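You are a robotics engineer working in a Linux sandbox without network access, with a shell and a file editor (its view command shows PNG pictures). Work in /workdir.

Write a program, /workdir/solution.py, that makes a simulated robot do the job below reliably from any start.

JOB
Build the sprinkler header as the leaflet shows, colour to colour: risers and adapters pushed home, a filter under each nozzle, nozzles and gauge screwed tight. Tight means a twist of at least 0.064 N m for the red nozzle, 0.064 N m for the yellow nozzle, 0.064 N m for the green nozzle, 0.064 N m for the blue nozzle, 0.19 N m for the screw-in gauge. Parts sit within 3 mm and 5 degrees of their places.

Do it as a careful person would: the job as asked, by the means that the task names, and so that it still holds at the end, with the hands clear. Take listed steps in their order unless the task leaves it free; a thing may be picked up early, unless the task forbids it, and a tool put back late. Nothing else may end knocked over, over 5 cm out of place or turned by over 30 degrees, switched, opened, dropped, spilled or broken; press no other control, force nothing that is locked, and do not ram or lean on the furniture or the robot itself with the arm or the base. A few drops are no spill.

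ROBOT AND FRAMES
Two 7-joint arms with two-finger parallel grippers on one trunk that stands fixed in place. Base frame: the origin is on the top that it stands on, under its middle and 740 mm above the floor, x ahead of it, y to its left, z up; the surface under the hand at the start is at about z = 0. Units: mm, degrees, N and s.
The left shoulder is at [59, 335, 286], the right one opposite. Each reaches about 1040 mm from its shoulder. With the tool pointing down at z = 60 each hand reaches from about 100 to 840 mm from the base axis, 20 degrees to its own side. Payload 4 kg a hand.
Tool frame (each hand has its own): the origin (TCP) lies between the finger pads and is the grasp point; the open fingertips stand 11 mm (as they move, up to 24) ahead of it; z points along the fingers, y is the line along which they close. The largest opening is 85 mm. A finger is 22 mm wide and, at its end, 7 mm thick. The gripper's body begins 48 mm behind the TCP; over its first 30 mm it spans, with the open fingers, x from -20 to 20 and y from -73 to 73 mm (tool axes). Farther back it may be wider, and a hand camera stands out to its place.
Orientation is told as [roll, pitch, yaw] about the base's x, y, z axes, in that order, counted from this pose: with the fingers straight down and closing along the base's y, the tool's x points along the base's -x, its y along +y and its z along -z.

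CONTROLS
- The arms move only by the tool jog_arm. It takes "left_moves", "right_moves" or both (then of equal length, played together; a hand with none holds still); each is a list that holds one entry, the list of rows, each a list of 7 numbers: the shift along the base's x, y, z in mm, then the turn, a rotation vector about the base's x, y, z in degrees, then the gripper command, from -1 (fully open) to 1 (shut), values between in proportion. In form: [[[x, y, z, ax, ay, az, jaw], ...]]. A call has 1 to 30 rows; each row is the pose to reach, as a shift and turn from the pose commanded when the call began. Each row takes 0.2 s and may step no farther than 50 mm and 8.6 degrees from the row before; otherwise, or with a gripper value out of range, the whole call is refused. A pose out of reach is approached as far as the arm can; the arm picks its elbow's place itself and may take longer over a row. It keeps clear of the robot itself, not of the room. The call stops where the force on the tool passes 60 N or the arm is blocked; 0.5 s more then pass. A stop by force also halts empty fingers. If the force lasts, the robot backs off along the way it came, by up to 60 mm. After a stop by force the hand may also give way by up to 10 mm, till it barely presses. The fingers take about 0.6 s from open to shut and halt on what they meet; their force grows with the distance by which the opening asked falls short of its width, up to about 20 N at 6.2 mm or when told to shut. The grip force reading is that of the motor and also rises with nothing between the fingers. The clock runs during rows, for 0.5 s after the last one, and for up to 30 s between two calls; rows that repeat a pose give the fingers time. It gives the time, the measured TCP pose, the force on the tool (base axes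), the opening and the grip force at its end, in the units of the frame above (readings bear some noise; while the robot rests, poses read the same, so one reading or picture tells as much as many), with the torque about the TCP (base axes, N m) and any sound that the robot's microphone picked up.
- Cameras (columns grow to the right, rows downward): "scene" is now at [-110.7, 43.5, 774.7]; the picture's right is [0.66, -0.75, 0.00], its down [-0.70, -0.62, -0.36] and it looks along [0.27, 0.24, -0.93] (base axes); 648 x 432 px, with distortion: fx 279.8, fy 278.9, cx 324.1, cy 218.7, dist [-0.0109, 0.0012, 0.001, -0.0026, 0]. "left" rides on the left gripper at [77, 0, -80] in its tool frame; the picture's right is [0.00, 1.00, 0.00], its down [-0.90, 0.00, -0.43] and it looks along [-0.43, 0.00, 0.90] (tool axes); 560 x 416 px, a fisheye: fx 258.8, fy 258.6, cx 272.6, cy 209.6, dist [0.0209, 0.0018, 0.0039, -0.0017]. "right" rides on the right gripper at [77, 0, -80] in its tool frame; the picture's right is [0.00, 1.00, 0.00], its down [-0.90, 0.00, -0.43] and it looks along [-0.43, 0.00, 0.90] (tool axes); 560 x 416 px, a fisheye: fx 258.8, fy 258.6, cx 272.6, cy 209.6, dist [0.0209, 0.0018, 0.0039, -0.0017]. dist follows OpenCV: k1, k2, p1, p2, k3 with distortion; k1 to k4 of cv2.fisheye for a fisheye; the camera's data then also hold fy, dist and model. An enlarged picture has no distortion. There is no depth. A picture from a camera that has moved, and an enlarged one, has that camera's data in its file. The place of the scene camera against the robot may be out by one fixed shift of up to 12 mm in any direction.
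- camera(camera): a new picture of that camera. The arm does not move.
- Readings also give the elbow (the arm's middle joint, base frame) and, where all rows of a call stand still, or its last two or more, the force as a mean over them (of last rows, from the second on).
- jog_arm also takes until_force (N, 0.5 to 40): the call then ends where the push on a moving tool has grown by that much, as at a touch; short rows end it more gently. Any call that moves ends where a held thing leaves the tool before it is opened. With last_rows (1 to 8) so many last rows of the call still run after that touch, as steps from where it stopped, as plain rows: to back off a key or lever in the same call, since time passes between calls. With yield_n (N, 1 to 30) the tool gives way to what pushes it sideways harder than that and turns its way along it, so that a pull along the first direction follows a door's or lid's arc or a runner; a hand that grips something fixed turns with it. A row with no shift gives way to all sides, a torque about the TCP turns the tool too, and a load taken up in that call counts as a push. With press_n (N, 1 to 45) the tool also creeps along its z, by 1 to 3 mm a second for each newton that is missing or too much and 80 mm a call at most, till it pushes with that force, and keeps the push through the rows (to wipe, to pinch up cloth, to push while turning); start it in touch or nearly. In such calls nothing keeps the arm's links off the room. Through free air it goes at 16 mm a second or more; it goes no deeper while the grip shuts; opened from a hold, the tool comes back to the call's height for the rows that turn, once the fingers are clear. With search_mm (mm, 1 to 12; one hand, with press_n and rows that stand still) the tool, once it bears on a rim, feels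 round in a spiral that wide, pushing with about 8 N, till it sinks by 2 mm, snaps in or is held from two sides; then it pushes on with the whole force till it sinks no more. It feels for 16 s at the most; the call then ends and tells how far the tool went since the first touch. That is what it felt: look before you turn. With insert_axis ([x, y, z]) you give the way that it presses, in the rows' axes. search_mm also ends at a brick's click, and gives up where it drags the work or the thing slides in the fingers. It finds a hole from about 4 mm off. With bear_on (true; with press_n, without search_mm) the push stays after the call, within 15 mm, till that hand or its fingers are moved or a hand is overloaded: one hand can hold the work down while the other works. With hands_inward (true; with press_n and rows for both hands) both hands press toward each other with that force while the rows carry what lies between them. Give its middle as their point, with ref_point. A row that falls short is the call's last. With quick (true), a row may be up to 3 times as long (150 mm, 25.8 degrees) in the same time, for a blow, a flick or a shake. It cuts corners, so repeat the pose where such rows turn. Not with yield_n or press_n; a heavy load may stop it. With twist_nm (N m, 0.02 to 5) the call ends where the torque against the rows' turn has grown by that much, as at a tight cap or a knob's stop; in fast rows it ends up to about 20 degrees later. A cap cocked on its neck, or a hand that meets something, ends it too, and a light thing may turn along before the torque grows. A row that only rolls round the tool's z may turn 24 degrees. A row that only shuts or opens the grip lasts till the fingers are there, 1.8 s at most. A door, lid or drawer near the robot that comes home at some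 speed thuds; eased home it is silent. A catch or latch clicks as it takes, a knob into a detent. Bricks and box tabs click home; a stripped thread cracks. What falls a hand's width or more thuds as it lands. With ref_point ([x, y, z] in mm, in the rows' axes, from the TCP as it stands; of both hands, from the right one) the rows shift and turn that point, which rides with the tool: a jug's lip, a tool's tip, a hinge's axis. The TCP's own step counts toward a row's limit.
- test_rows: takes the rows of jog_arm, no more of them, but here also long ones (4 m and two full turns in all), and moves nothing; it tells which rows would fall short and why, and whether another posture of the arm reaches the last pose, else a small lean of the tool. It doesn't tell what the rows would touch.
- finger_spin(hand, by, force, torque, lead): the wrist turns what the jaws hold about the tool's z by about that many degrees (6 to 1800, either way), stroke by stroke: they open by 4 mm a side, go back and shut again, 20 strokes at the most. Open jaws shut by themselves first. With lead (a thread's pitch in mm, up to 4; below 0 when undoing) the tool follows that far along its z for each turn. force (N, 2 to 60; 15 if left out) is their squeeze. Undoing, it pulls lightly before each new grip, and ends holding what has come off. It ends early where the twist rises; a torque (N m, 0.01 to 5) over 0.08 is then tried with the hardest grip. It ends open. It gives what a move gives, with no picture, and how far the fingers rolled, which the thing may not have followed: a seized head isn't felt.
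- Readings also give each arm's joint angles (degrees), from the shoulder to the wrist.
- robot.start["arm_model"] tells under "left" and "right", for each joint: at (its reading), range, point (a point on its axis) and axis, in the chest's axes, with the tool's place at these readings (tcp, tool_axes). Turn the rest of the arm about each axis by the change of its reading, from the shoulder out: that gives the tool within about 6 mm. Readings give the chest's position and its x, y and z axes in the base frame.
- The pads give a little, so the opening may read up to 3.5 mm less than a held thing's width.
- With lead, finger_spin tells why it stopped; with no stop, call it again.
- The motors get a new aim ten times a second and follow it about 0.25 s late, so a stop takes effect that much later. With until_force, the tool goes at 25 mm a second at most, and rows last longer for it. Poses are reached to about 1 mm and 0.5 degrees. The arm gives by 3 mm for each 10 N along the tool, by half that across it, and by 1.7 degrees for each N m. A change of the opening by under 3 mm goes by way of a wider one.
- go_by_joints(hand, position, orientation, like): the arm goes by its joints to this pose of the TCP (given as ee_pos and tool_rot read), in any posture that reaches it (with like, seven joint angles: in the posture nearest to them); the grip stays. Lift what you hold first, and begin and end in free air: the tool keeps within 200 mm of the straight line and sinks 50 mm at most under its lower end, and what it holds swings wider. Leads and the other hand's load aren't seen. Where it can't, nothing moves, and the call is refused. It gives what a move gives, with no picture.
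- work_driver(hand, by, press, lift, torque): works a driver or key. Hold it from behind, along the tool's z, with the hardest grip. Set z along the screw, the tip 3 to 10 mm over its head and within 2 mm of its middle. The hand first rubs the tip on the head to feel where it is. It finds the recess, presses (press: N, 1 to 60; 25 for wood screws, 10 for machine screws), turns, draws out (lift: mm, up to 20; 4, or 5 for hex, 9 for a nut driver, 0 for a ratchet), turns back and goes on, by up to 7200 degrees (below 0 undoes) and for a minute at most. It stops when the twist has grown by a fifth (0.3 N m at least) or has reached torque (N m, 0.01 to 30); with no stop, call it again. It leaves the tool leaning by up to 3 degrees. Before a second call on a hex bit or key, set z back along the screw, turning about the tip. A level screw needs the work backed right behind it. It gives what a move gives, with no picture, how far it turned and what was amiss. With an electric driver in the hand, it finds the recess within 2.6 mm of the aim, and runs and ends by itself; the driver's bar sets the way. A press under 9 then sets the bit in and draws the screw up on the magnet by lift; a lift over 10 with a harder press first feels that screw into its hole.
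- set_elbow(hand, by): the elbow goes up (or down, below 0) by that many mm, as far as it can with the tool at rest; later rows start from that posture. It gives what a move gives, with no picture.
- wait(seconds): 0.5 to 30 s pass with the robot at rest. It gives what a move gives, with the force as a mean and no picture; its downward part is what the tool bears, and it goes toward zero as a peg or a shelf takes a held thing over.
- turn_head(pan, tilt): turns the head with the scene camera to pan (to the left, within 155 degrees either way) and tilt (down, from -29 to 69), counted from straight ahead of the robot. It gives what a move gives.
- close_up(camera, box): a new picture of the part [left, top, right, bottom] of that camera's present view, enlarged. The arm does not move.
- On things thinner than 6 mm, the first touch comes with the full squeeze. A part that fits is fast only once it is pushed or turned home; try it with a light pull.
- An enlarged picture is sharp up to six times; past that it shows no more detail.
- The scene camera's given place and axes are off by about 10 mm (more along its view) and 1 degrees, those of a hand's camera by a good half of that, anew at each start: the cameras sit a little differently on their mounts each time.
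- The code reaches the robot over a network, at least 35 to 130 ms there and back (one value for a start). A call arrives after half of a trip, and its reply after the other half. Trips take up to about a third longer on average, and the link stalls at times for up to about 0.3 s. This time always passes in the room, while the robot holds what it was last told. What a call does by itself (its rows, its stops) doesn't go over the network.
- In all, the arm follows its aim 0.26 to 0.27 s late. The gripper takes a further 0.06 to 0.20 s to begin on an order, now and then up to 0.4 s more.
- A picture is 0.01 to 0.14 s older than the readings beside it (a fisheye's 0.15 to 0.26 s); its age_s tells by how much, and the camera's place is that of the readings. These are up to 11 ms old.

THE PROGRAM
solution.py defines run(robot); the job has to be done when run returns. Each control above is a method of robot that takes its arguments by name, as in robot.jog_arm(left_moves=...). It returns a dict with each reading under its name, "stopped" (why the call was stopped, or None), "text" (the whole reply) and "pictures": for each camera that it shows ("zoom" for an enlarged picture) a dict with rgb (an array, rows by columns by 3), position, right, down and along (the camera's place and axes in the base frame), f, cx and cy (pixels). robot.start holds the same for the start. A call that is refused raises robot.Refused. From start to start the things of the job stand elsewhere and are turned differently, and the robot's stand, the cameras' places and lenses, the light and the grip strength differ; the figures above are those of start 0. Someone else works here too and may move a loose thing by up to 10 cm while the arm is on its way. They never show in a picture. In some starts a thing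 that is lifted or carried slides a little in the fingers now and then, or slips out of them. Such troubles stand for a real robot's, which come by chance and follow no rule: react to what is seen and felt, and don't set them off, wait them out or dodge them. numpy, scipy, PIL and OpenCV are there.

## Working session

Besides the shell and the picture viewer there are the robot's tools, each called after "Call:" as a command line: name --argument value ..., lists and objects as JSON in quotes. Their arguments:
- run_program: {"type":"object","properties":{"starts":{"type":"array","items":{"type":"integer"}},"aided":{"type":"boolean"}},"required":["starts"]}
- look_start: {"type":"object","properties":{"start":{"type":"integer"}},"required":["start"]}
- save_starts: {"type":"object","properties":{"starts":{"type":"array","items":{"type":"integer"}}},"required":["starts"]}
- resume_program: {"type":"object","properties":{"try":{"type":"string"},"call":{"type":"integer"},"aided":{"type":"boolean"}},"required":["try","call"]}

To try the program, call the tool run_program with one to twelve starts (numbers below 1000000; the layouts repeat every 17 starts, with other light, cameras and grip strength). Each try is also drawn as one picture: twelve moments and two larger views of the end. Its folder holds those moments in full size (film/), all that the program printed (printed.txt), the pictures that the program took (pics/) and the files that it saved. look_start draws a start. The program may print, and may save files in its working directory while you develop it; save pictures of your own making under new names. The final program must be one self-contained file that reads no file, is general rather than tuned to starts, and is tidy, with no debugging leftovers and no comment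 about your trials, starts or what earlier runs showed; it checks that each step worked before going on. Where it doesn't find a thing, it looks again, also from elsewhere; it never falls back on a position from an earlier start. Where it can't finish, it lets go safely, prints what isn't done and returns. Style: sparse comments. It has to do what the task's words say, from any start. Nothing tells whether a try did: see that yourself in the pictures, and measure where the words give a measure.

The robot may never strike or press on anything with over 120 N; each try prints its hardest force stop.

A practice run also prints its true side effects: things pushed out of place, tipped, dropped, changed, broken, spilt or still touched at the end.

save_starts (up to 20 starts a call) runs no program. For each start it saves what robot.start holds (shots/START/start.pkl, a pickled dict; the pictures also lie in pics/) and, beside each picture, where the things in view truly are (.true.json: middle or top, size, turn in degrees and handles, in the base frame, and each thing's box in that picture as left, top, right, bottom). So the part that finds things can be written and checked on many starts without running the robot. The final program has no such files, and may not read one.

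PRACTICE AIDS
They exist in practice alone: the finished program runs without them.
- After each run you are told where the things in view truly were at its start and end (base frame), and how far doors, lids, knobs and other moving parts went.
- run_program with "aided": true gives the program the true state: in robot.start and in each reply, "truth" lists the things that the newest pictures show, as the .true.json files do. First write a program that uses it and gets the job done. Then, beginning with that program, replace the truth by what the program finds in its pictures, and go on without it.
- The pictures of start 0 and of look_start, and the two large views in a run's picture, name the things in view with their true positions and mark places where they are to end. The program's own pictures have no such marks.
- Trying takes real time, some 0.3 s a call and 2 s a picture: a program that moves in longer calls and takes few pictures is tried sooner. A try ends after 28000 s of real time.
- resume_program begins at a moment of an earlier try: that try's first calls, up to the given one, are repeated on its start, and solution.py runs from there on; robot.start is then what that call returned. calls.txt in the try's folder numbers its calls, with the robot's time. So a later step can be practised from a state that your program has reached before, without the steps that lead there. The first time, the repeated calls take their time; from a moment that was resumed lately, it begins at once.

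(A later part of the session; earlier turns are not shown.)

```bash
cd /workdir; ls; ls dev dev/src runs | head -120; wc -l dev/src/*.py
```

```text
__pycache__
dev
pics
runs
shots
solution.py
start0
dev:
bot.py
brief.sh
build.sh
cam.py
data.py
drops.py
edit.py
ev.sh
exp1.py
fixes.pkl
last.sh
layouts.pkl
lytest.py
manifolds.pkl
mont.py
offline.py
plantest.py
shots.py
src
tail.py
x.sh

dev/src:
00_head.py
10_camera.py
20_vision.py
25_parts.py
30_arm.py
40_plan.py
45_bench.py
50_job.py

runs:
002_start6
003_start6
004_start6
005_start6
006_start6
007_start6
008_start6
009_start6
010_start6
011_start6
012_start6
013_start6
014_start6
015_start6
016_start14
016_start16
017_start0
017_start1
017_start10
017_start13
017_start15
017_start2
017_start3
017_start31
017_start4
017_start7
018_start2
018_start6
019_start1
019_start14
019_start16
019_start2
020_start1
020_start2
021_start2
021_start3
021_start5
021_start8
022_start0
022_start1
022_start10
022_start11
022_start12
022_start13
022_start14
022_start16
022_start2
022_start5
022_start8
022_start9
023_start0
023_start13
023_start14
023_start16
023_start2
023_start4
023_start5
023_start8
024_start0
024_start17
024_start34
   53 dev/src/00_head.py
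  118 dev/src/10_camera.py
  223 dev/src/20_vision.py
  290 dev/src/25_parts.py
  244 dev/src/30_arm.py
  153 dev/src/40_plan.py
  141 dev/src/45_bench.py
  575 dev/src/50_job.py
 1797 total
```

```bash
cd /workdir; cat dev/src/00_head.py dev/src/10_camera.py dev/src/20_vision.py
```

```text
"""Builds the sprinkler header: gauge, risers, adapters, filters, nozzles.

Lengths are in mm, angles in degrees, forces in N, all in the base frame unless named otherwise.
"""
import itertools
from dataclasses import dataclass, field, replace
from functools import cached_property, lru_cache

import cv2
import numpy as np
from scipy.optimize import least_squares
from scipy.spatial.transform import Rotation

UP = np.array([0.0, 0.0, 1.0])


class Trouble(Exception):
    """A step did not go as planned."""


def unit(v):
    return v / (np.linalg.norm(v, axis=-1, keepdims=True) + 1e-12)


def heading(degrees):
    return np.array([np.cos(np.radians(degrees)), np.sin(np.radians(degrees)), 0.0])


def at_height(point, z):
    return np.array([point[0], point[1], z], float)


def turn(rotvec):
    return Rotation.from_rotvec(rotvec, degrees=True).as_matrix()


def angle_between(a, b):
    return np.degrees(np.arccos(np.clip(np.dot(unit(a), unit(b)), -1, 1)))


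def bearing_of(v):
    return np.degrees(np.arctan2(v[1], v[0]))


def capsule_gaps(points, a, b, radius):
    """Distances from each point to the surface of each capsule."""
    d = b - a
    along, length = points @ d.T - (a * d).sum(1), (d * d).sum(1) + 1e-9
    t = np.clip(along / length, 0, 1)
    squares = (points * points).sum(1)[:, None] - 2 * points @ a.T + (a * a).sum(1) - t * (2 * along - t * length)
    return np.sqrt(np.maximum(squares, 0)) - radius


# ---------------------------------------------------------------- cameras

BENCH_COLOUR = np.float32([128, 160, 132])
# hue, its spread, range of saturation, range of value
PAINTS = {
    'red': (0, 14, (0.42, 2), (0.2, 9)),
    'yellow': (50, 11, (0.5, 2), (0.3, 9)),
    'green': (132, 28, (0.42, 2), (0.2, 9)),
    'blue': (215, 20, (0.42, 2), (0.25, 9)),
    'black': (0, 200, (-1, 0.5), (-1, 0.4)),
    'white': (0, 200, (-1, 0.13), (0.5, 9)),
    'grey': (0, 200, (-1, 0.17), (0.25, 9)),
    'brass': (38, 14, (0.4, 2), (0.25, 9)),
    'wood': (37, 14, (0.26, 0.62), (0.2, 9)),
    'bench': (125, 35, (0.12, 0.4), (0.35, 9)),
}


class View:
    """A picture with its camera's geometry; an enlarged one names the `whole` view that it is part of."""

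    def __init__(self, picture, fix=np.zeros(6), whole=None):
        self.rgb = np.asarray(picture['rgb'])
        self.size = np.array(self.rgb.shape[1::-1])
        self.focal = np.array([picture['f'], picture.get('fy', picture['f'])])
        self.centre = np.array([picture['cx'], picture['cy']]) - 0.5
        self.fisheye = picture.get('model') == 'fisheye'
        self.dist = np.array(picture.get('dist', np.zeros(5)), float)
        self.given_axes = Rotation.from_matrix(
            np.array([picture[k] for k in ('right', 'down', 'along')]).T).as_matrix()
        self.whole = whole or self
        self.mount = whole.mount if whole else (np.array(picture['position']), self.given_axes)
        self.edge_maps = {}
        self.correct(fix)

    def correct(self, fix):
        """Allows for the camera's mounting error: a shift and a turn in its own axes."""
        position, axes = self.mount
        self.fix = fix
        self.eye = position + axes @ fix[:3]
        self.axes = turn(axes @ fix[3:]) @ self.given_axes

    def project(self, points):
        q, k = (np.asarray(points, float) - self.eye) @ self.axes, self.dist
        if self.fisheye:
            r = np.hypot(q[..., 0], q[..., 1]) + 1e-9
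            t = np.arctan2(r, q[..., 2])
            m = q[..., :2] * (t * np.polyval([*k[3::-1], 1], t * t) / r)[..., None]
        else:
            x, y = np.moveaxis(np.clip(q[..., :2] / np.maximum(q[..., 2:], 1e-3), -3, 3), -1, 0)
            r2 = x * x + y * y
            g = 1 + r2 * (k[0] + r2 * k[1])
            m = np.stack([x * g + 2 * k[2] * x * y + k[3] * (r2 + 2 * x * x),
                          y * g + 2 * k[3] * x * y + k[2] * (r2 + 2 * y * y)], -1)
        return m * self.focal + self.centre

    def ray(self, pixels):
        m = (np.asarray(pixels, float) - self.centre) / self.focal
        if self.fisheye:
            t = r = np.linalg.norm(m, axis=-1, keepdims=True) + 1e-9
            for _ in range(8):
                t = r / np.polyval([*self.dist[3::-1], 1], t * t)
            q = np.concatenate([m * np.sin(t) / r, np.cos(t)], -1)
        else:
            m = cv2.undistortPoints(m.reshape(-1, 1, 2), np.eye(3), self.dist).reshape(m.shape)
            q = unit(np.concatenate([m, np.ones_like(m[..., :1])], -1))
        return q @ self.axes.T

    def on_plane(self, pixels, z):
        d = self.ray(pixels)
        return self.eye + d * ((z - self.eye[2]) / np.minimum(d[..., 2:], -1e-3))

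    def pixels_per_mm(self, point):
        return self.focal[0] / np.linalg.norm(point - self.eye)

    def shows(self, points, margin=4):
        uv = self.project(points)
        inside = ((uv > margin) & (uv < self.size - margin)).all(-1)
        return inside & (unit(points - self.eye) @ self.axes[:, 2] > 0.47)

    def edges(self, point):
        """Edge direction as a doubled angle, and the slope of brightness; both level off towards one."""
        blur = float(np.clip(round(0.5 * self.pixels_per_mm(point)) / 2, 0.9, 2.5))
        if blur not in self.edge_maps:
            image = cv2.GaussianBlur(np.sqrt(self.rgb.astype(np.float32) + 8), (0, 0), blur)
            gx, gy = (cv2.Scharr(image, -1, *order, scale=blur / 29) for order in ((1, 0), (0, 1)))
            xx, yy, xy = (gx * gx).sum(2), (gy * gy).sum(2), (gx * gy).sum(2)
            size = np.sqrt(xx + yy) + 1e-6
            slope = np.dstack([gx.mean(2), gy.mean(2)])
            self.edge_maps[blur] = (np.dstack([xx - yy, 2 * xy]) / (size * (size + 0.25))[..., None],
                                    slope / (np.linalg.norm(slope, axis=2, keepdims=True) + 0.25))
        return self.edge_maps[blur]

    @cached_property
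    def paints(self):
        """For each paint, how well each pixel agrees with it; the bench serves to balance the colours."""
        image = self.rgb.astype(np.float32)
        pixels = image[::4, ::4].reshape(-1, 3)
        red, green, blue = pixels.T
        bench = pixels[(green > 1.07 * red) & (green > 1.02 * blue) & (green < 1.9 * red) & (green > 60) & (green < 235)]
        if len(bench) > 200:
            image *= BENCH_COLOUR / np.median(bench, 0)
        hue, saturation, value = cv2.split(cv2.cvtColor(image / 255, cv2.COLOR_RGB2HSV))

        def within(x, low, high, soft):
            return np.clip(np.minimum(x - low, high - x) / soft + 0.5, 0, 1)

        return {name: within((hue - h + 180) % 360, 180 - spread, 180 + spread, 8)
                * within(saturation, *s, 0.08) * within(value, *v, 0.1)
                for name, (h, spread, s, v) in PAINTS.items()}


def lookup(image, pixels):
    """The image's values at an array of pixels; zero outside it."""
    flat = pixels.astype(np.float32).reshape(-1, pixels.shape[-2], 2)
    return cv2.remap(image, flat, None, cv2.INTER_LINEAR).reshape(pixels.shape[:-1] + image.shape[2:])


# ---------------------------------------------------------------- finding things

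def circle_points(z, radius, sense=1):
    a = sense * np.linspace(0, 2 * np.pi, int(radius * 3) + 14, endpoint=False)
    step = sense * 2 * np.pi * radius / len(a)
    return np.c_[radius * np.cos(a), radius * np.sin(a), z + 0 * a], step * np.c_[-np.sin(a), np.cos(a), 0 * a]


@dataclass(frozen=True)
class Shape:
    """Stacked cylinders (from, to, radius, paint), circles (height, radius, 1 if lighter inside else -1),
    and the paint and level of the ground round it."""
    bands: tuple
    circles: tuple = ()
    ground: tuple = ()

    @property
    def length(self):
        return self.bands[-1][1]

    @property
    def radius(self):
        return max(band[2] for band in self.bands)

    @property
    def rims(self):
        return {(z, radius) for low, high, radius, _ in self.bands for z in (low, high)}

    def above(self, height):
        bands = tuple((max(low, height), high, *rest) for low, high, *rest in self.bands if high > height)
        return replace(self, bands=bands)

    def surroundings(self, foot, axis):
        ends = np.array([at_height(foot + z * axis, self.ground[1]) for z in (0, self.length)])
        middles = np.linspace(*ends, int(np.linalg.norm(ends[1] - ends[0]) / 15) + 1)
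        points = (middles[:, None] + circle_points(0, self.radius + 5)[0][::2]).reshape(-1, 3)
        return points[capsule_gaps(points, ends[:1], ends[1:], self.radius + 4.5)[:, 0] > 0]

    def hidden(self, points, eye):
        """Whether the shape itself hides points from the eye, all in its own frame."""
        d = eye - points
        d[:, 2] += 1e-6
        nearest = -(points[:, :2] * d[:, :2]).sum(1) / ((d[:, :2] ** 2).sum(1) + 1e-9)
        hidden = np.zeros(len(points), bool)
        for low, high, radius, _ in self.bands:
            enter, leave = np.sort((np.array([[low + 0.1], [high - 0.1]]) - points[:, 2]) / d[:, 2], 0)
            t = np.clip(nearest, np.maximum(enter, 0), leave)
            hidden |= (leave > 0) & (np.linalg.norm(points[:, :2] + t[:, None] * d[:, :2], axis=1) < radius - 0.1)
        return hidden

    def contours(self, eye):
        """Visible points on the outline and short steps along it."""
        points, steps = map(list, zip(*(circle_points(*rim) for rim in self.rims)))
        for (low, high, radius, _), side in itertools.product(self.bands, (-1, 1)):
            if np.hypot(*eye[:2]) > radius:
                a = np.arctan2(eye[1], eye[0]) + side * np.arccos(radius / np.hypot(*eye[:2]))
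                z = np.arange(low + 1, high, 2)
                points.append(np.c_[radius * np.cos(a) + 0 * z, radius * np.sin(a) + 0 * z, z])
                steps.append(np.tile(2 * UP, (len(z), 1)))
        points, steps = np.vstack(points), np.vstack(steps)
        seen = ~self.hidden(points, eye)
        return points[seen], steps[seen]

    def patches(self, eye):
        """For each paint, visible points on the surface and the area that each shows to the eye."""
        found = {}
        for low, high, radius, paint in self.bands:
            a, f = (x.ravel() for x in np.meshgrid(np.radians(np.arange(0, 360, 24)), (0.2, 0.5, 0.8)))
            out = np.c_[np.cos(a), np.sin(a), 0 * a]
            disc = out * radius * np.sqrt(f)[:, None]
            points = np.vstack([out * radius + np.outer(low + f * (high - low), UP), disc + low * UP, disc + high * UP])
            normals = np.vstack([out * 2 * (high - low), 0 * out - radius * UP, 0 * out + radius * UP])
            area = (normals * unit(eye - points)).sum(1) * np.pi * radius / len(a)
            seen = (area > 0) & ~self.hidden(points, eye)
            if paint and seen.any():
                found.setdefault(paint, []).append(np.c_[points[seen], area[seen]])
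        return {paint: np.vstack(rows) for paint, rows in found.items()}


@dataclass
class Match:
    foot: np.ndarray
    axis: np.ndarray
    edge: float
    paint: float
    ring: float

    @property
    def score(self):
        return self.paint * (self.edge + max(self.ring, self.edge))


def frame_along(axis):
    side = unit(np.cross(axis, [0.0, 1.0, 0.0] if abs(axis[1]) < 0.8 else [1.0, 0.0, 0.0]))
    return np.array([side, np.cross(axis, side), axis]).T


def compare(view, shape, foot, axis, shifts):
    """How well outline, paints and circles agree with the picture, for each shift of their image in pixels."""
    frame = frame_along(axis)
    eye = (view.eye - foot) @ frame
    scores = np.outer([0.0, 1.0, 0.0], np.ones(len(shifts)))
    directions, slopes = view.edges(foot)

    def trace(points, steps):
        pixels = view.project(foot + points @ frame.T)
        du, dv = (view.project(foot + (points + 0.01 * steps) @ frame.T) - pixels).T
        return pixels + shifts[:, None], du, dv, np.hypot(du, dv) + 1e-9

    pixels, du, dv, length = trace(*shape.contours(eye))
    weights = np.c_[dv * dv - du * du, -2 * du * dv] / length[:, None] / length.sum()
    scores[0] = np.einsum('knc,nc->k', lookup(directions, pixels), weights)
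    patches = shape.patches(eye)
    if shape.ground:
        points = (shape.surroundings(foot, axis) - foot) @ frame
        points = points[~shape.hidden(points, eye)]
        patches[shape.ground[0]] = np.c_[points, np.full(len(points), 8.0)]
    total = sum(np.sqrt(rows[:, 3].sum()) for rows in patches.values())
    for name, rows in patches.items():
        pixels = view.project(foot + rows[:, :3] @ frame.T) + shifts[:, None]
        area = rows[:, 3].sum()
        scores[1] *= (0.03 + lookup(view.paints[name], pixels) @ rows[:, 3] / area) ** (np.sqrt(area) / total)
    for circle in shape.circles if eye[2] > shape.length else ():
        pixels, du, dv, length = trace(*circle_points(*circle))
        weights = np.c_[dv, -du] / length.sum() / len(shape.circles)
        scores[2] += np.einsum('knc,nc->k', lookup(slopes, pixels), weights)
    return scores


def square_grid(reach, step):
    line = np.arange(-np.ceil(reach / step), np.ceil(reach / step) + 1) * step
    return np.stack(np.meshgrid(line, line), -1).reshape(-1, 2)


def match(view, shape, foot, reach, axis=UP, normal=UP, pinched=None):
    """The shape's best place within reach of a guess, in the plane through the guess with this normal.

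    Between the fingers it can hardly move in the direction in which it is `pinched`.
    """
    scale = view.pixels_per_mm(foot)
    coarse = max(1.0, reach * scale / 40, scale / 4)
    for span, step, weights in ((reach * scale, coarse, (0.5, 1, 1)), (2.5 * coarse, coarse / 2.5, (0.5, 0.3, 1)),
                                (coarse / 2.5, 0.2, (0.3, 0, 1))):
        shifts = square_grid(span, step)
        top = foot + axis * (shape.length if axis[2] > 0.7 else shape.length / 2)
        rays = view.ray(view.project(top) + shifts)
        moves = view.eye + rays * ((top - view.eye) @ normal / (rays @ normal))[:, None] - top
        if pinched is not None:
            near = np.abs(moves @ pinched) < 0.7
            shifts, moves = shifts[near], moves[near]
        scores = compare(view, shape, foot, axis, shifts)
        best = np.argmax(weights @ scores)
        foot = foot + moves[best]
    return Match(foot, axis, *scores[:, best])


def best_match(matches):
    return max(matches, key=lambda found: found.score)


OUTLET_TOP, PITCH = 65.0, 70.0
SOCKET = Shape(((OUTLET_TOP - 0.3, OUTLET_TOP, 14.1, None),),
               ((OUTLET_TOP, 14.1, 1), (OUTLET_TOP, 12.0, -1), (OUTLET_TOP - 1.2, 10.7, -1)))
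PORT = Shape(((OUTLET_TOP - 6.5, OUTLET_TOP, 11.4, 'brass'),), ((OUTLET_TOP, 11.4, 1), (OUTLET_TOP, 8.2, -1)))
# paint, weight, height, places along and across the manifold; it is measured from its middle towards the brass end
MANIFOLD_MARKS = (
    ('white', 1.0, 42, [(s, t) for s in range(-190, 181, 12) if abs(abs(s) - 105) > 14 for t in (-9, 9)]),
    ('black', 0.6, 45, [(s, t) for s in (-105, 105) for t in (-8, 0, 8)]),
    ('brass', 0.6, 40, [(s, t) for s in (195, 203, 211) for t in (-5, 5)]),
    ('bench', 1.0, 28, [(s, t) for s in range(-190, 200, 20) for t in (-30, 30)] + [(-215, 0)]))


def find_manifold(view, around, reach, bearings):
    """(score, middle, bearing of the brass end) where the manifold's paints fit best."""
    cell, border = 4.0, 60
    nx, ny = (int(r / cell) for r in reach)
    x, y = np.meshgrid(*(around[i] + cell * np.arange(-n - border, n + border) for i, n in enumerate((nx, ny))),
                       indexing='ij')
    maps = [lookup(view.paints[paint], view.project(np.dstack([x, y, z + 0 * x])))
            for paint, _, z, _ in MANIFOLD_MARKS]
    found = []
    for bearing in bearings:
        score = 0
        for layer, (_, weight, _, places) in zip(maps, MANIFOLD_MARKS):
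            offsets = np.array(places) @ np.array([heading(bearing), heading(bearing + 90)])[:, :2]
            for i, j in np.rint(offsets / cell).astype(int) + border:
                score = score + layer[i:i + 2 * nx, j:j + 2 * ny] * (weight / len(places))
        i, j = np.add(np.unravel_index(score.argmax(), score.shape), border)
        found.append((score.max(), np.array([x[i, j], y[i, j], 0.0]), bearing))
    return max(found, key=lambda item: item[0])


def outlets(middle, bearing):
    """Where the gauge's port and the four sockets stand on the bench, from the brass end on."""
    return middle + np.outer(np.arange(2, -3, -1) * PITCH, heading(bearing))


def calibrate(close_ups, middle, bearing):
    """A camera's mounting error and the manifold's middle and bearing, from (view, outlet, guess); None if unsure."""
    spread = np.array([3, 3, 7, 0.4, 0.4, 0.4, 50, 50, 10])
    x = start = np.r_[np.zeros(6), middle[:2], bearing]
    views, numbers, guesses = map(list, zip(*close_ups))

    def places(x):
        for view in views:
            view.correct(x[:6])
        return outlets(at_height(x[6:8], 0), x[8])[numbers]

    def errors(x):
        misses = [view.on_plane(pixel, OUTLET_TOP) - place for view, pixel, place in zip(views, pixels, places(x))]
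        return np.r_[np.array(misses)[:, :2].ravel(), 0.4 * (x - start) / spread]

    places(x)
    for reach in (14, 4, 1):
        found = [match(view, SOCKET, guess, reach) for view, guess in zip(views, guesses)]
        pixels = [view.project(socket.foot + OUTLET_TOP * UP) for view, socket in zip(views, found)]
        x = least_squares(errors, x, loss='soft_l1', f_scale=0.5).x
        guesses = places(x)
    agree = [socket.ring > 0.4 and np.linalg.norm(socket.foot - guess) < 1 for socket, guess in zip(found, guesses)]
    if sum(agree) >= max(10, 0.6 * len(agree)):
        return x[:6], at_height(x[6:8], 0), x[8]
```

```bash
cd /workdir; cat dev/src/25_parts.py
```

```text
# ---------------------------------------------------------------- the parts

ORDER = ('red', 'yellow', 'green', 'blue')
RISER_LENGTH = dict(zip(ORDER, (65.0, 83.0, 101.0, 119.0)))
RACK_TOP = 30.0
LEAD = 1.5
YAWS, TILTS = np.arange(0, 360, 5), np.arange(-75, 76, 15)


@dataclass(frozen=True)
class Kind:
    width: float  # between the fingers
    reach: float  # of the fingertips below its top
    overlap: float  # of its foot with what it is fitted to
    sure: float  # the least score of a true sighting
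    push: float  # with which it is pressed home
    tilts: tuple  # at which it can rest
    racked: float = 0.0  # height of its foot in a rack
    thread: float = 0.0  # how much of the overlap is screwed
    torque: float = 0.0
    snaps: bool = False


KINDS = {
    'gauge': Kind(42.8, 18.5, 13.0, 0.8, 5, (0, 59, 90, 180), racked=18.0, thread=9.0, torque=0.28),
    'riser': Kind(27.4, 27.5, 17.5, 0.45, 28, (0, 87.5), racked=10.0, snaps=True),
    'adapter': Kind(27.2, 28.5, 15.0, 0.7, 28, (0, 90, 180), snaps=True),
    'filter': Kind(13.7, 7.5, 21.0, 0.55, 5, (0, 85.5, 180), racked=12.0),
    'nozzle': Kind(24.4, 17.5, 18.0, 0.75, 22, (0, 90, 180), thread=4.8, torque=0.085),
}


def shape_of(name, colour):
    n = RISER_LENGTH.get(colour, 0)
    return {
        'gauge': Shape(((0, 25.2, 6.5, 'brass'), (25.2, 39.6, 21.5, 'black'), (39.6, 44, 21.6, 'grey')),
                       ((44, 19.6, 1), (44.3, 1.6, -1))),
        'riser': Shape(((1.4, n - 28.1, 10.7, 'grey'), (n - 28.1, n - 15.7, 13.5, colour), (n - 15.7, n - 1, 7.9, None),
                        (n - 1, n, 6.8, None)), ((n, 4.9, -1),)),
        'adapter': Shape(((0, 21.2, 13.3, colour), (21.2, 38.6, 13.3, 'black'), (38.6, 47.4, 8.4, 'black'),
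                          (47.4, 48, 7.7, 'black')), ((47, 5.5, -1),)),
        'filter': Shape(((1.2, 21.5, 5.0, None), (21.5, 29.3, 6.6, 'grey'), (29.3, 30, 5.9, 'grey'))),
        'nozzle': Shape(((0, 19.9, 12.05, colour), (19.9, 23.4, 9, colour), (23.4, 24.1, 8.3, colour),
                         (24.1, 25.3, 1.9, None)), ((25.3, 1.9, 1),)),
    }[name]


def blobs(view, paint, z, least, most):
    """The middles of patches of a paint, taken to lie at height z, whose area in square mm is in range."""
    _, _, stats, pixels = cv2.connectedComponentsWithStats((view.paints[paint] > 0.5).astype(np.uint8))
    points = view.on_plane(pixels, z)
    areas = stats[:, cv2.CC_STAT_AREA] * (np.linalg.norm(points - view.eye, axis=1) / view.focal[0]) ** 2
    return points[1:][((areas > least) & (areas < most) & view.shows(points))[1:]]


@dataclass(eq=False)
class Part:
    name: str
    colour: str = None
    foot: np.ndarray = None
    axis: np.ndarray = field(default_factory=UP.copy)
    seen_from: float = np.inf  # how far off the camera was that gave its place
    lost: bool = True
    home: bool = False
    tight: bool = False
    turned: float = 0.0

    def __post_init__(self):
        self.kind, self.shape = KINDS[self.name], shape_of(self.name, self.colour)
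        self.paints = {'gauge': ('black', 'grey'), 'filter': ('grey',)}.get(self.name, (self.colour,))
        # how far from the foot its first paint is
        self.mark = next((low + high) / 2 for low, high, _, paint in self.shape.bands if paint == self.paints[0])

    def __str__(self):
        return f'{self.colour} {self.name}' if self.colour else self.name

    @property
    def top(self):
        return self.foot + self.shape.length * self.axis

    @property
    def middle(self):
        return (self.foot + self.top) / 2

    @property
    def tilt(self):
        return round(angle_between(self.axis, UP))

    @property
    def crown(self):
        return self.shape.above(self.shape.length - self.kind.reach - 1)

    def clearance(self, axis):
        """How high the foot is over a surface on which the part rests."""
        return max(0, *(radius * np.hypot(*axis[:2]) - z * axis[2] for z, radius in self.shape.rims))

    def laid(self, spot, bearing):
        """Its foot and axis when it lies on a spot of the bench."""
        axis = turn(bearing * UP) @ turn([0, min(self.kind.tilts, key=lambda tilt: abs(tilt - 90)), 0]) @ UP
        return at_height(spot - axis * self.shape.length / 2, self.clearance(axis)), axis

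    def ground(self, foot, axis):
        return RACK_TOP if foot[2] - self.clearance(axis) > 5 else 0.0

    def looks(self, foot, axis=UP):
        ground = self.ground(foot, axis)
        shape = self.shape.above(ground - foot[2]) if axis[2] > 0.99 else self.shape
        return replace(shape, ground=('wood' if ground else 'bench', ground))

    def blocks(self):
        slant = np.hypot(*self.axis[:2])
        ends = [(*(self.foot + np.outer(band[:2], self.axis)), band[2]) for band in self.shape.bands]
        return [(a, b, radius, max(a[2], b[2]) + radius * slant) for a, b, radius in ends]

    def spot(self, view, wanted):
        """All that may be this part as it is laid out, at places that are `wanted`."""
        z = self.kind.racked
        if self.colour:
            seeds = blobs(view, self.colour, z + self.mark, 25, 2500)
        else:
            area = np.pi * self.shape.radius ** 2
            seeds = blobs(view, 'white', z + self.shape.length, 0.3 * area, 3 * area)
        return [match(view, self.looks(z * UP), at_height(seed, z), 14) for seed in seeds if wanted(seed)]

    def refine(self, view, foot, axis, reach, swings=((-12, -6, 6, 12), (-3, 3), (-1.5, 1.5))):
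        """The best match near a guess; a lying part is also swung round."""
        shape = self.looks(foot, axis)
        best = match(view, shape, foot, reach, axis)
        for angles in swings if abs(axis[2]) < 0.99 else ():
            pivot = foot + self.mark * axis
            best = best_match([best] + [match(view, shape, pivot - self.mark * swung, reach, swung)
                                        for swung in turn(np.outer(angles, UP)) @ axis])
            foot, axis, reach = best.foot, best.axis, 3
        return best

    def identify(self, view, point):
        """The best match, in any way in which the part may come to rest, with its mark in line with the point."""
        axes = [turn([0, tilt, 0]) @ UP for tilt in self.kind.tilts]
        rests = [(axis, ground + self.clearance(axis)) for axis in axes for ground in (0, RACK_TOP)]
        rests += [(UP, self.kind.racked)] if self.kind.racked else []
        feet = [view.on_plane(view.project(point), z + self.mark * axis[2]) - self.mark * axis for axis, z in rests]
        swings = (range(15, 360, 15), (-8, -4, 4, 8))
        return best_match(self.refine(view, foot, axis, 14, swings) for foot, (axis, _) in zip(feet, rests))

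    def suspects(self, view, wanted):
        """Places at which the view may show this part, in whatever way it rests; the likeliest first."""
        area = self.shape.radius ** 2
        seeds = [seed for paint in self.paints
                 for seed in blobs(view, paint, self.shape.radius, 0.3 * area, 14 * area) if wanted(seed)]
        seeds.sort(key=lambda seed: angle_between(seed - view.eye, view.axes[:, 2]))
        found = sorted((self.identify(view, seed) for seed in seeds[:12]), key=lambda each: -each.score)
        return [each.foot + self.mark * each.axis for each in found if each.score > 0.25]


FINGERTIP, HALF_PAD, SPARE_OPENING = 23.5, 11.0, 14.0
PAD = np.array([[x, 0.0, z] for x in range(-10, 11) for z in range(4, 23)])


@dataclass
class Hold:
    """A part's foot and axis in the tool frame; the pads have it `along` that axis, where it has this width."""
    part: Part
    foot: np.ndarray
    axis: np.ndarray
    along: float
    width: float

    @classmethod
    def by_top(cls, part, lean, offset=0.0):
        across, _, axis = tool_axes(0, lean)
        along = part.shape.length - part.kind.reach + np.abs(axis) @ [HALF_PAD, 0, 7]
        return cls(part, (FINGERTIP - 7) * UP - along * axis + offset * across, axis,
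                   min(along, part.shape.length - 4), part.kind.width)

    @classmethod
    def off_ground(cls, part, axis, along, width, tilt, side=0.5):
        """As deep between the fingers as the ground allows when the part lies and the tool has this tilt.

        The `side` of the pads goes from 0 to 1.
        """
        lying = part.laid(0 * UP, 0)[1] if part.tilt == 180 else part.axis
        heights = (PAD - FINGERTIP * UP) @ tool_axes(0, tilt)[2] + HALF_PAD * abs(np.sin(np.radians(tilt)))
        wanted = part.clearance(lying) + along * lying[2] - 3.0
        misses = np.abs(heights - wanted)
        points = PAD[misses < misses.min() + 0.5]
        return cls(part, points[round(side * (len(points) - 1))] - along * axis, axis, along, width)

    @property
    def lean(self):
        return np.degrees(np.arctan2(self.axis[0], -self.axis[2]))

    @property
    def endwise(self):
        return abs(self.axis[1]) > 0.7

    @property
    def pinch(self):
        return self.foot + self.along * self.axis

    @property
    def centred(self):
        return abs(self.lean) < 2.5 and abs(self.pinch[0]) < 1.2

    @property
    def sound(self):
        """Whether the pads have enough of the part, and no more of the hand meets it."""
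        along, radius = np.array([(z, band[2]) for band in self.part.shape.bands for z in np.arange(*band[:2])]).T
        x, _, z = (self.foot + np.outer(along, self.axis)).T
        between = (np.abs(x) < HALF_PAD) & (z < FINGERTIP - 1) & (2 * radius > self.width - 1.5)
        fouling = (np.abs(x) < 26) & (z < FINGERTIP + 8) & (2 * radius > self.width + 1.5)
        return self.endwise or between.sum() >= 5 and not fouling.any() and z.min() > -34

    def serves(self, axis):
        """Whether the part can be given this axis with the fingers pointing no higher than level."""
        return axis[2] < 0.99 or not self.endwise and abs(self.lean) < 92

    def fits(self, gap):
        return abs(gap - self.width) < 3.5

    def slid(self, drop, lean):
        """The hold after the part has slid along the fingers and swivelled between them."""
        spin = turn([0, -lean, 0])
        return replace(self, foot=self.pinch + spin @ (self.foot - self.pinch) + drop * UP, axis=spin @ self.axis)

    def poses(self, foot, axis):
        """The tool's positions and axes that have the part on this foot with this axis; the fingers close level."""
        tilt, bearing = angle_between(axis, UP), bearing_of(axis)
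        if self.endwise:
            axes = tool_axes(bearing - 90 * np.sign(self.axis[1]), TILTS)
        elif abs(axis[2]) > 0.99:
            axes = tool_axes(YAWS, self.lean + tilt)
        else:
            axes = tool_axes(bearing + np.array([0, 180]), self.lean + np.array([tilt, -tilt]))
        return foot + self.along * axis - axes @ self.pinch, axes

    def outline(self):
        points = np.vstack([circle_points(*rim)[0][::5] for rim in self.part.shape.rims])
        return self.foot + points @ frame_along(self.axis).T

    def seen(self, view, position, axes, shape, reach):
        """How well the picture shows the part near where it is held, and the hold that it shows."""
        found = match(view, shape, position + axes @ self.foot, reach, axes @ self.axis, axes[:, 2], axes[:, 1])
        return found, replace(self, foot=(found.foot - position) @ axes)

    def follow(self, view, position, axes):
        """Like `seen`, but the part may have slid and swivelled."""
        def trial(hold, reach):
            found, hold = hold.seen(view, position, axes, self.part.shape, reach)
            across, _, drop = np.abs(hold.pinch - self.pinch)
            moved = 0.03 * across + 0.015 * drop + 0.004 * abs(hold.lean - self.lean)
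            return found.edge + 0.3 * found.ring - moved, found, hold

        best = trial(self, 3)
        for drops, leans, reach in (((0, 3, 6, 10), range(-24, 25, 6), 3), ((-2, 0, 2), (-4, -2, 0, 2, 4), 2),
                                    ((-1, 0, 1), (-1, 0, 1), 1), ((-0.5, 0, 0.5), (-0.4, 0, 0.4), 0.5)):
            best = max([best] + [trial(best[2].slid(*change), reach) for change in itertools.product(drops, leans)],
                       key=lambda item: item[0])
        return best[1:]


def top_holds(part):
    for lean, offset in itertools.product((0, 4, -4, 10, -10, 20, -20, 30, -30, 45, -45, 60, -60), (0, 6, -6)):
        yield 15 * bool(lean) + tilt_cost(lean) + 3 * abs(offset), Hold.by_top(part, lean, offset)


def fallen_holds(part):
    shape = part.shape
    places = [(along, 2 * radius) for low, high, radius, _ in shape.bands if high - low > 7
              for along in np.linspace(low + 3.5, high - 3.5, min(int((high - low) / 5), 4))]
    for tilt, way in itertools.product(TILTS, (1, -1)):
        axis = tool_axes(0, tilt - way * angle_between(part.axis, UP))[2]
        for along, width in places:
            cost = tilt_cost(tilt) + 40 * abs(along / shape.length - 0.65) + 2 * (2 * shape.radius - width)
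            yield cost, Hold.off_ground(part, axis, along, width, tilt - np.copysign(90, tilt) * (part.tilt == 180))
        for side in (0.5, 0, 1) if shape.length < 70 and abs(part.axis[2]) < 0.1 else ():
            hold = Hold.off_ground(part, way * heading(90), shape.length / 2, shape.length, tilt, side)
            yield tilt_cost(tilt) + 30 + 50 * abs(side - 0.5), hold


def tilt_cost(tilt):
    return 0.6 * np.abs(tilt) + 0.006 * tilt ** 2


def grasps(part):
    """(cost, hold, spare opening of the fingers) of the ways to take a part, the cheapest first."""
    holds = [(cost, hold) for cost, hold in (fallen_holds if part.tilt else top_holds)(part) if hold.sound]
    return sorted(((cost + extra, hold, spare) for cost, hold in holds
                   for extra, spare in ((0, SPARE_OPENING), (35, SPARE_OPENING / 2))), key=lambda grasp: grasp[0])
```

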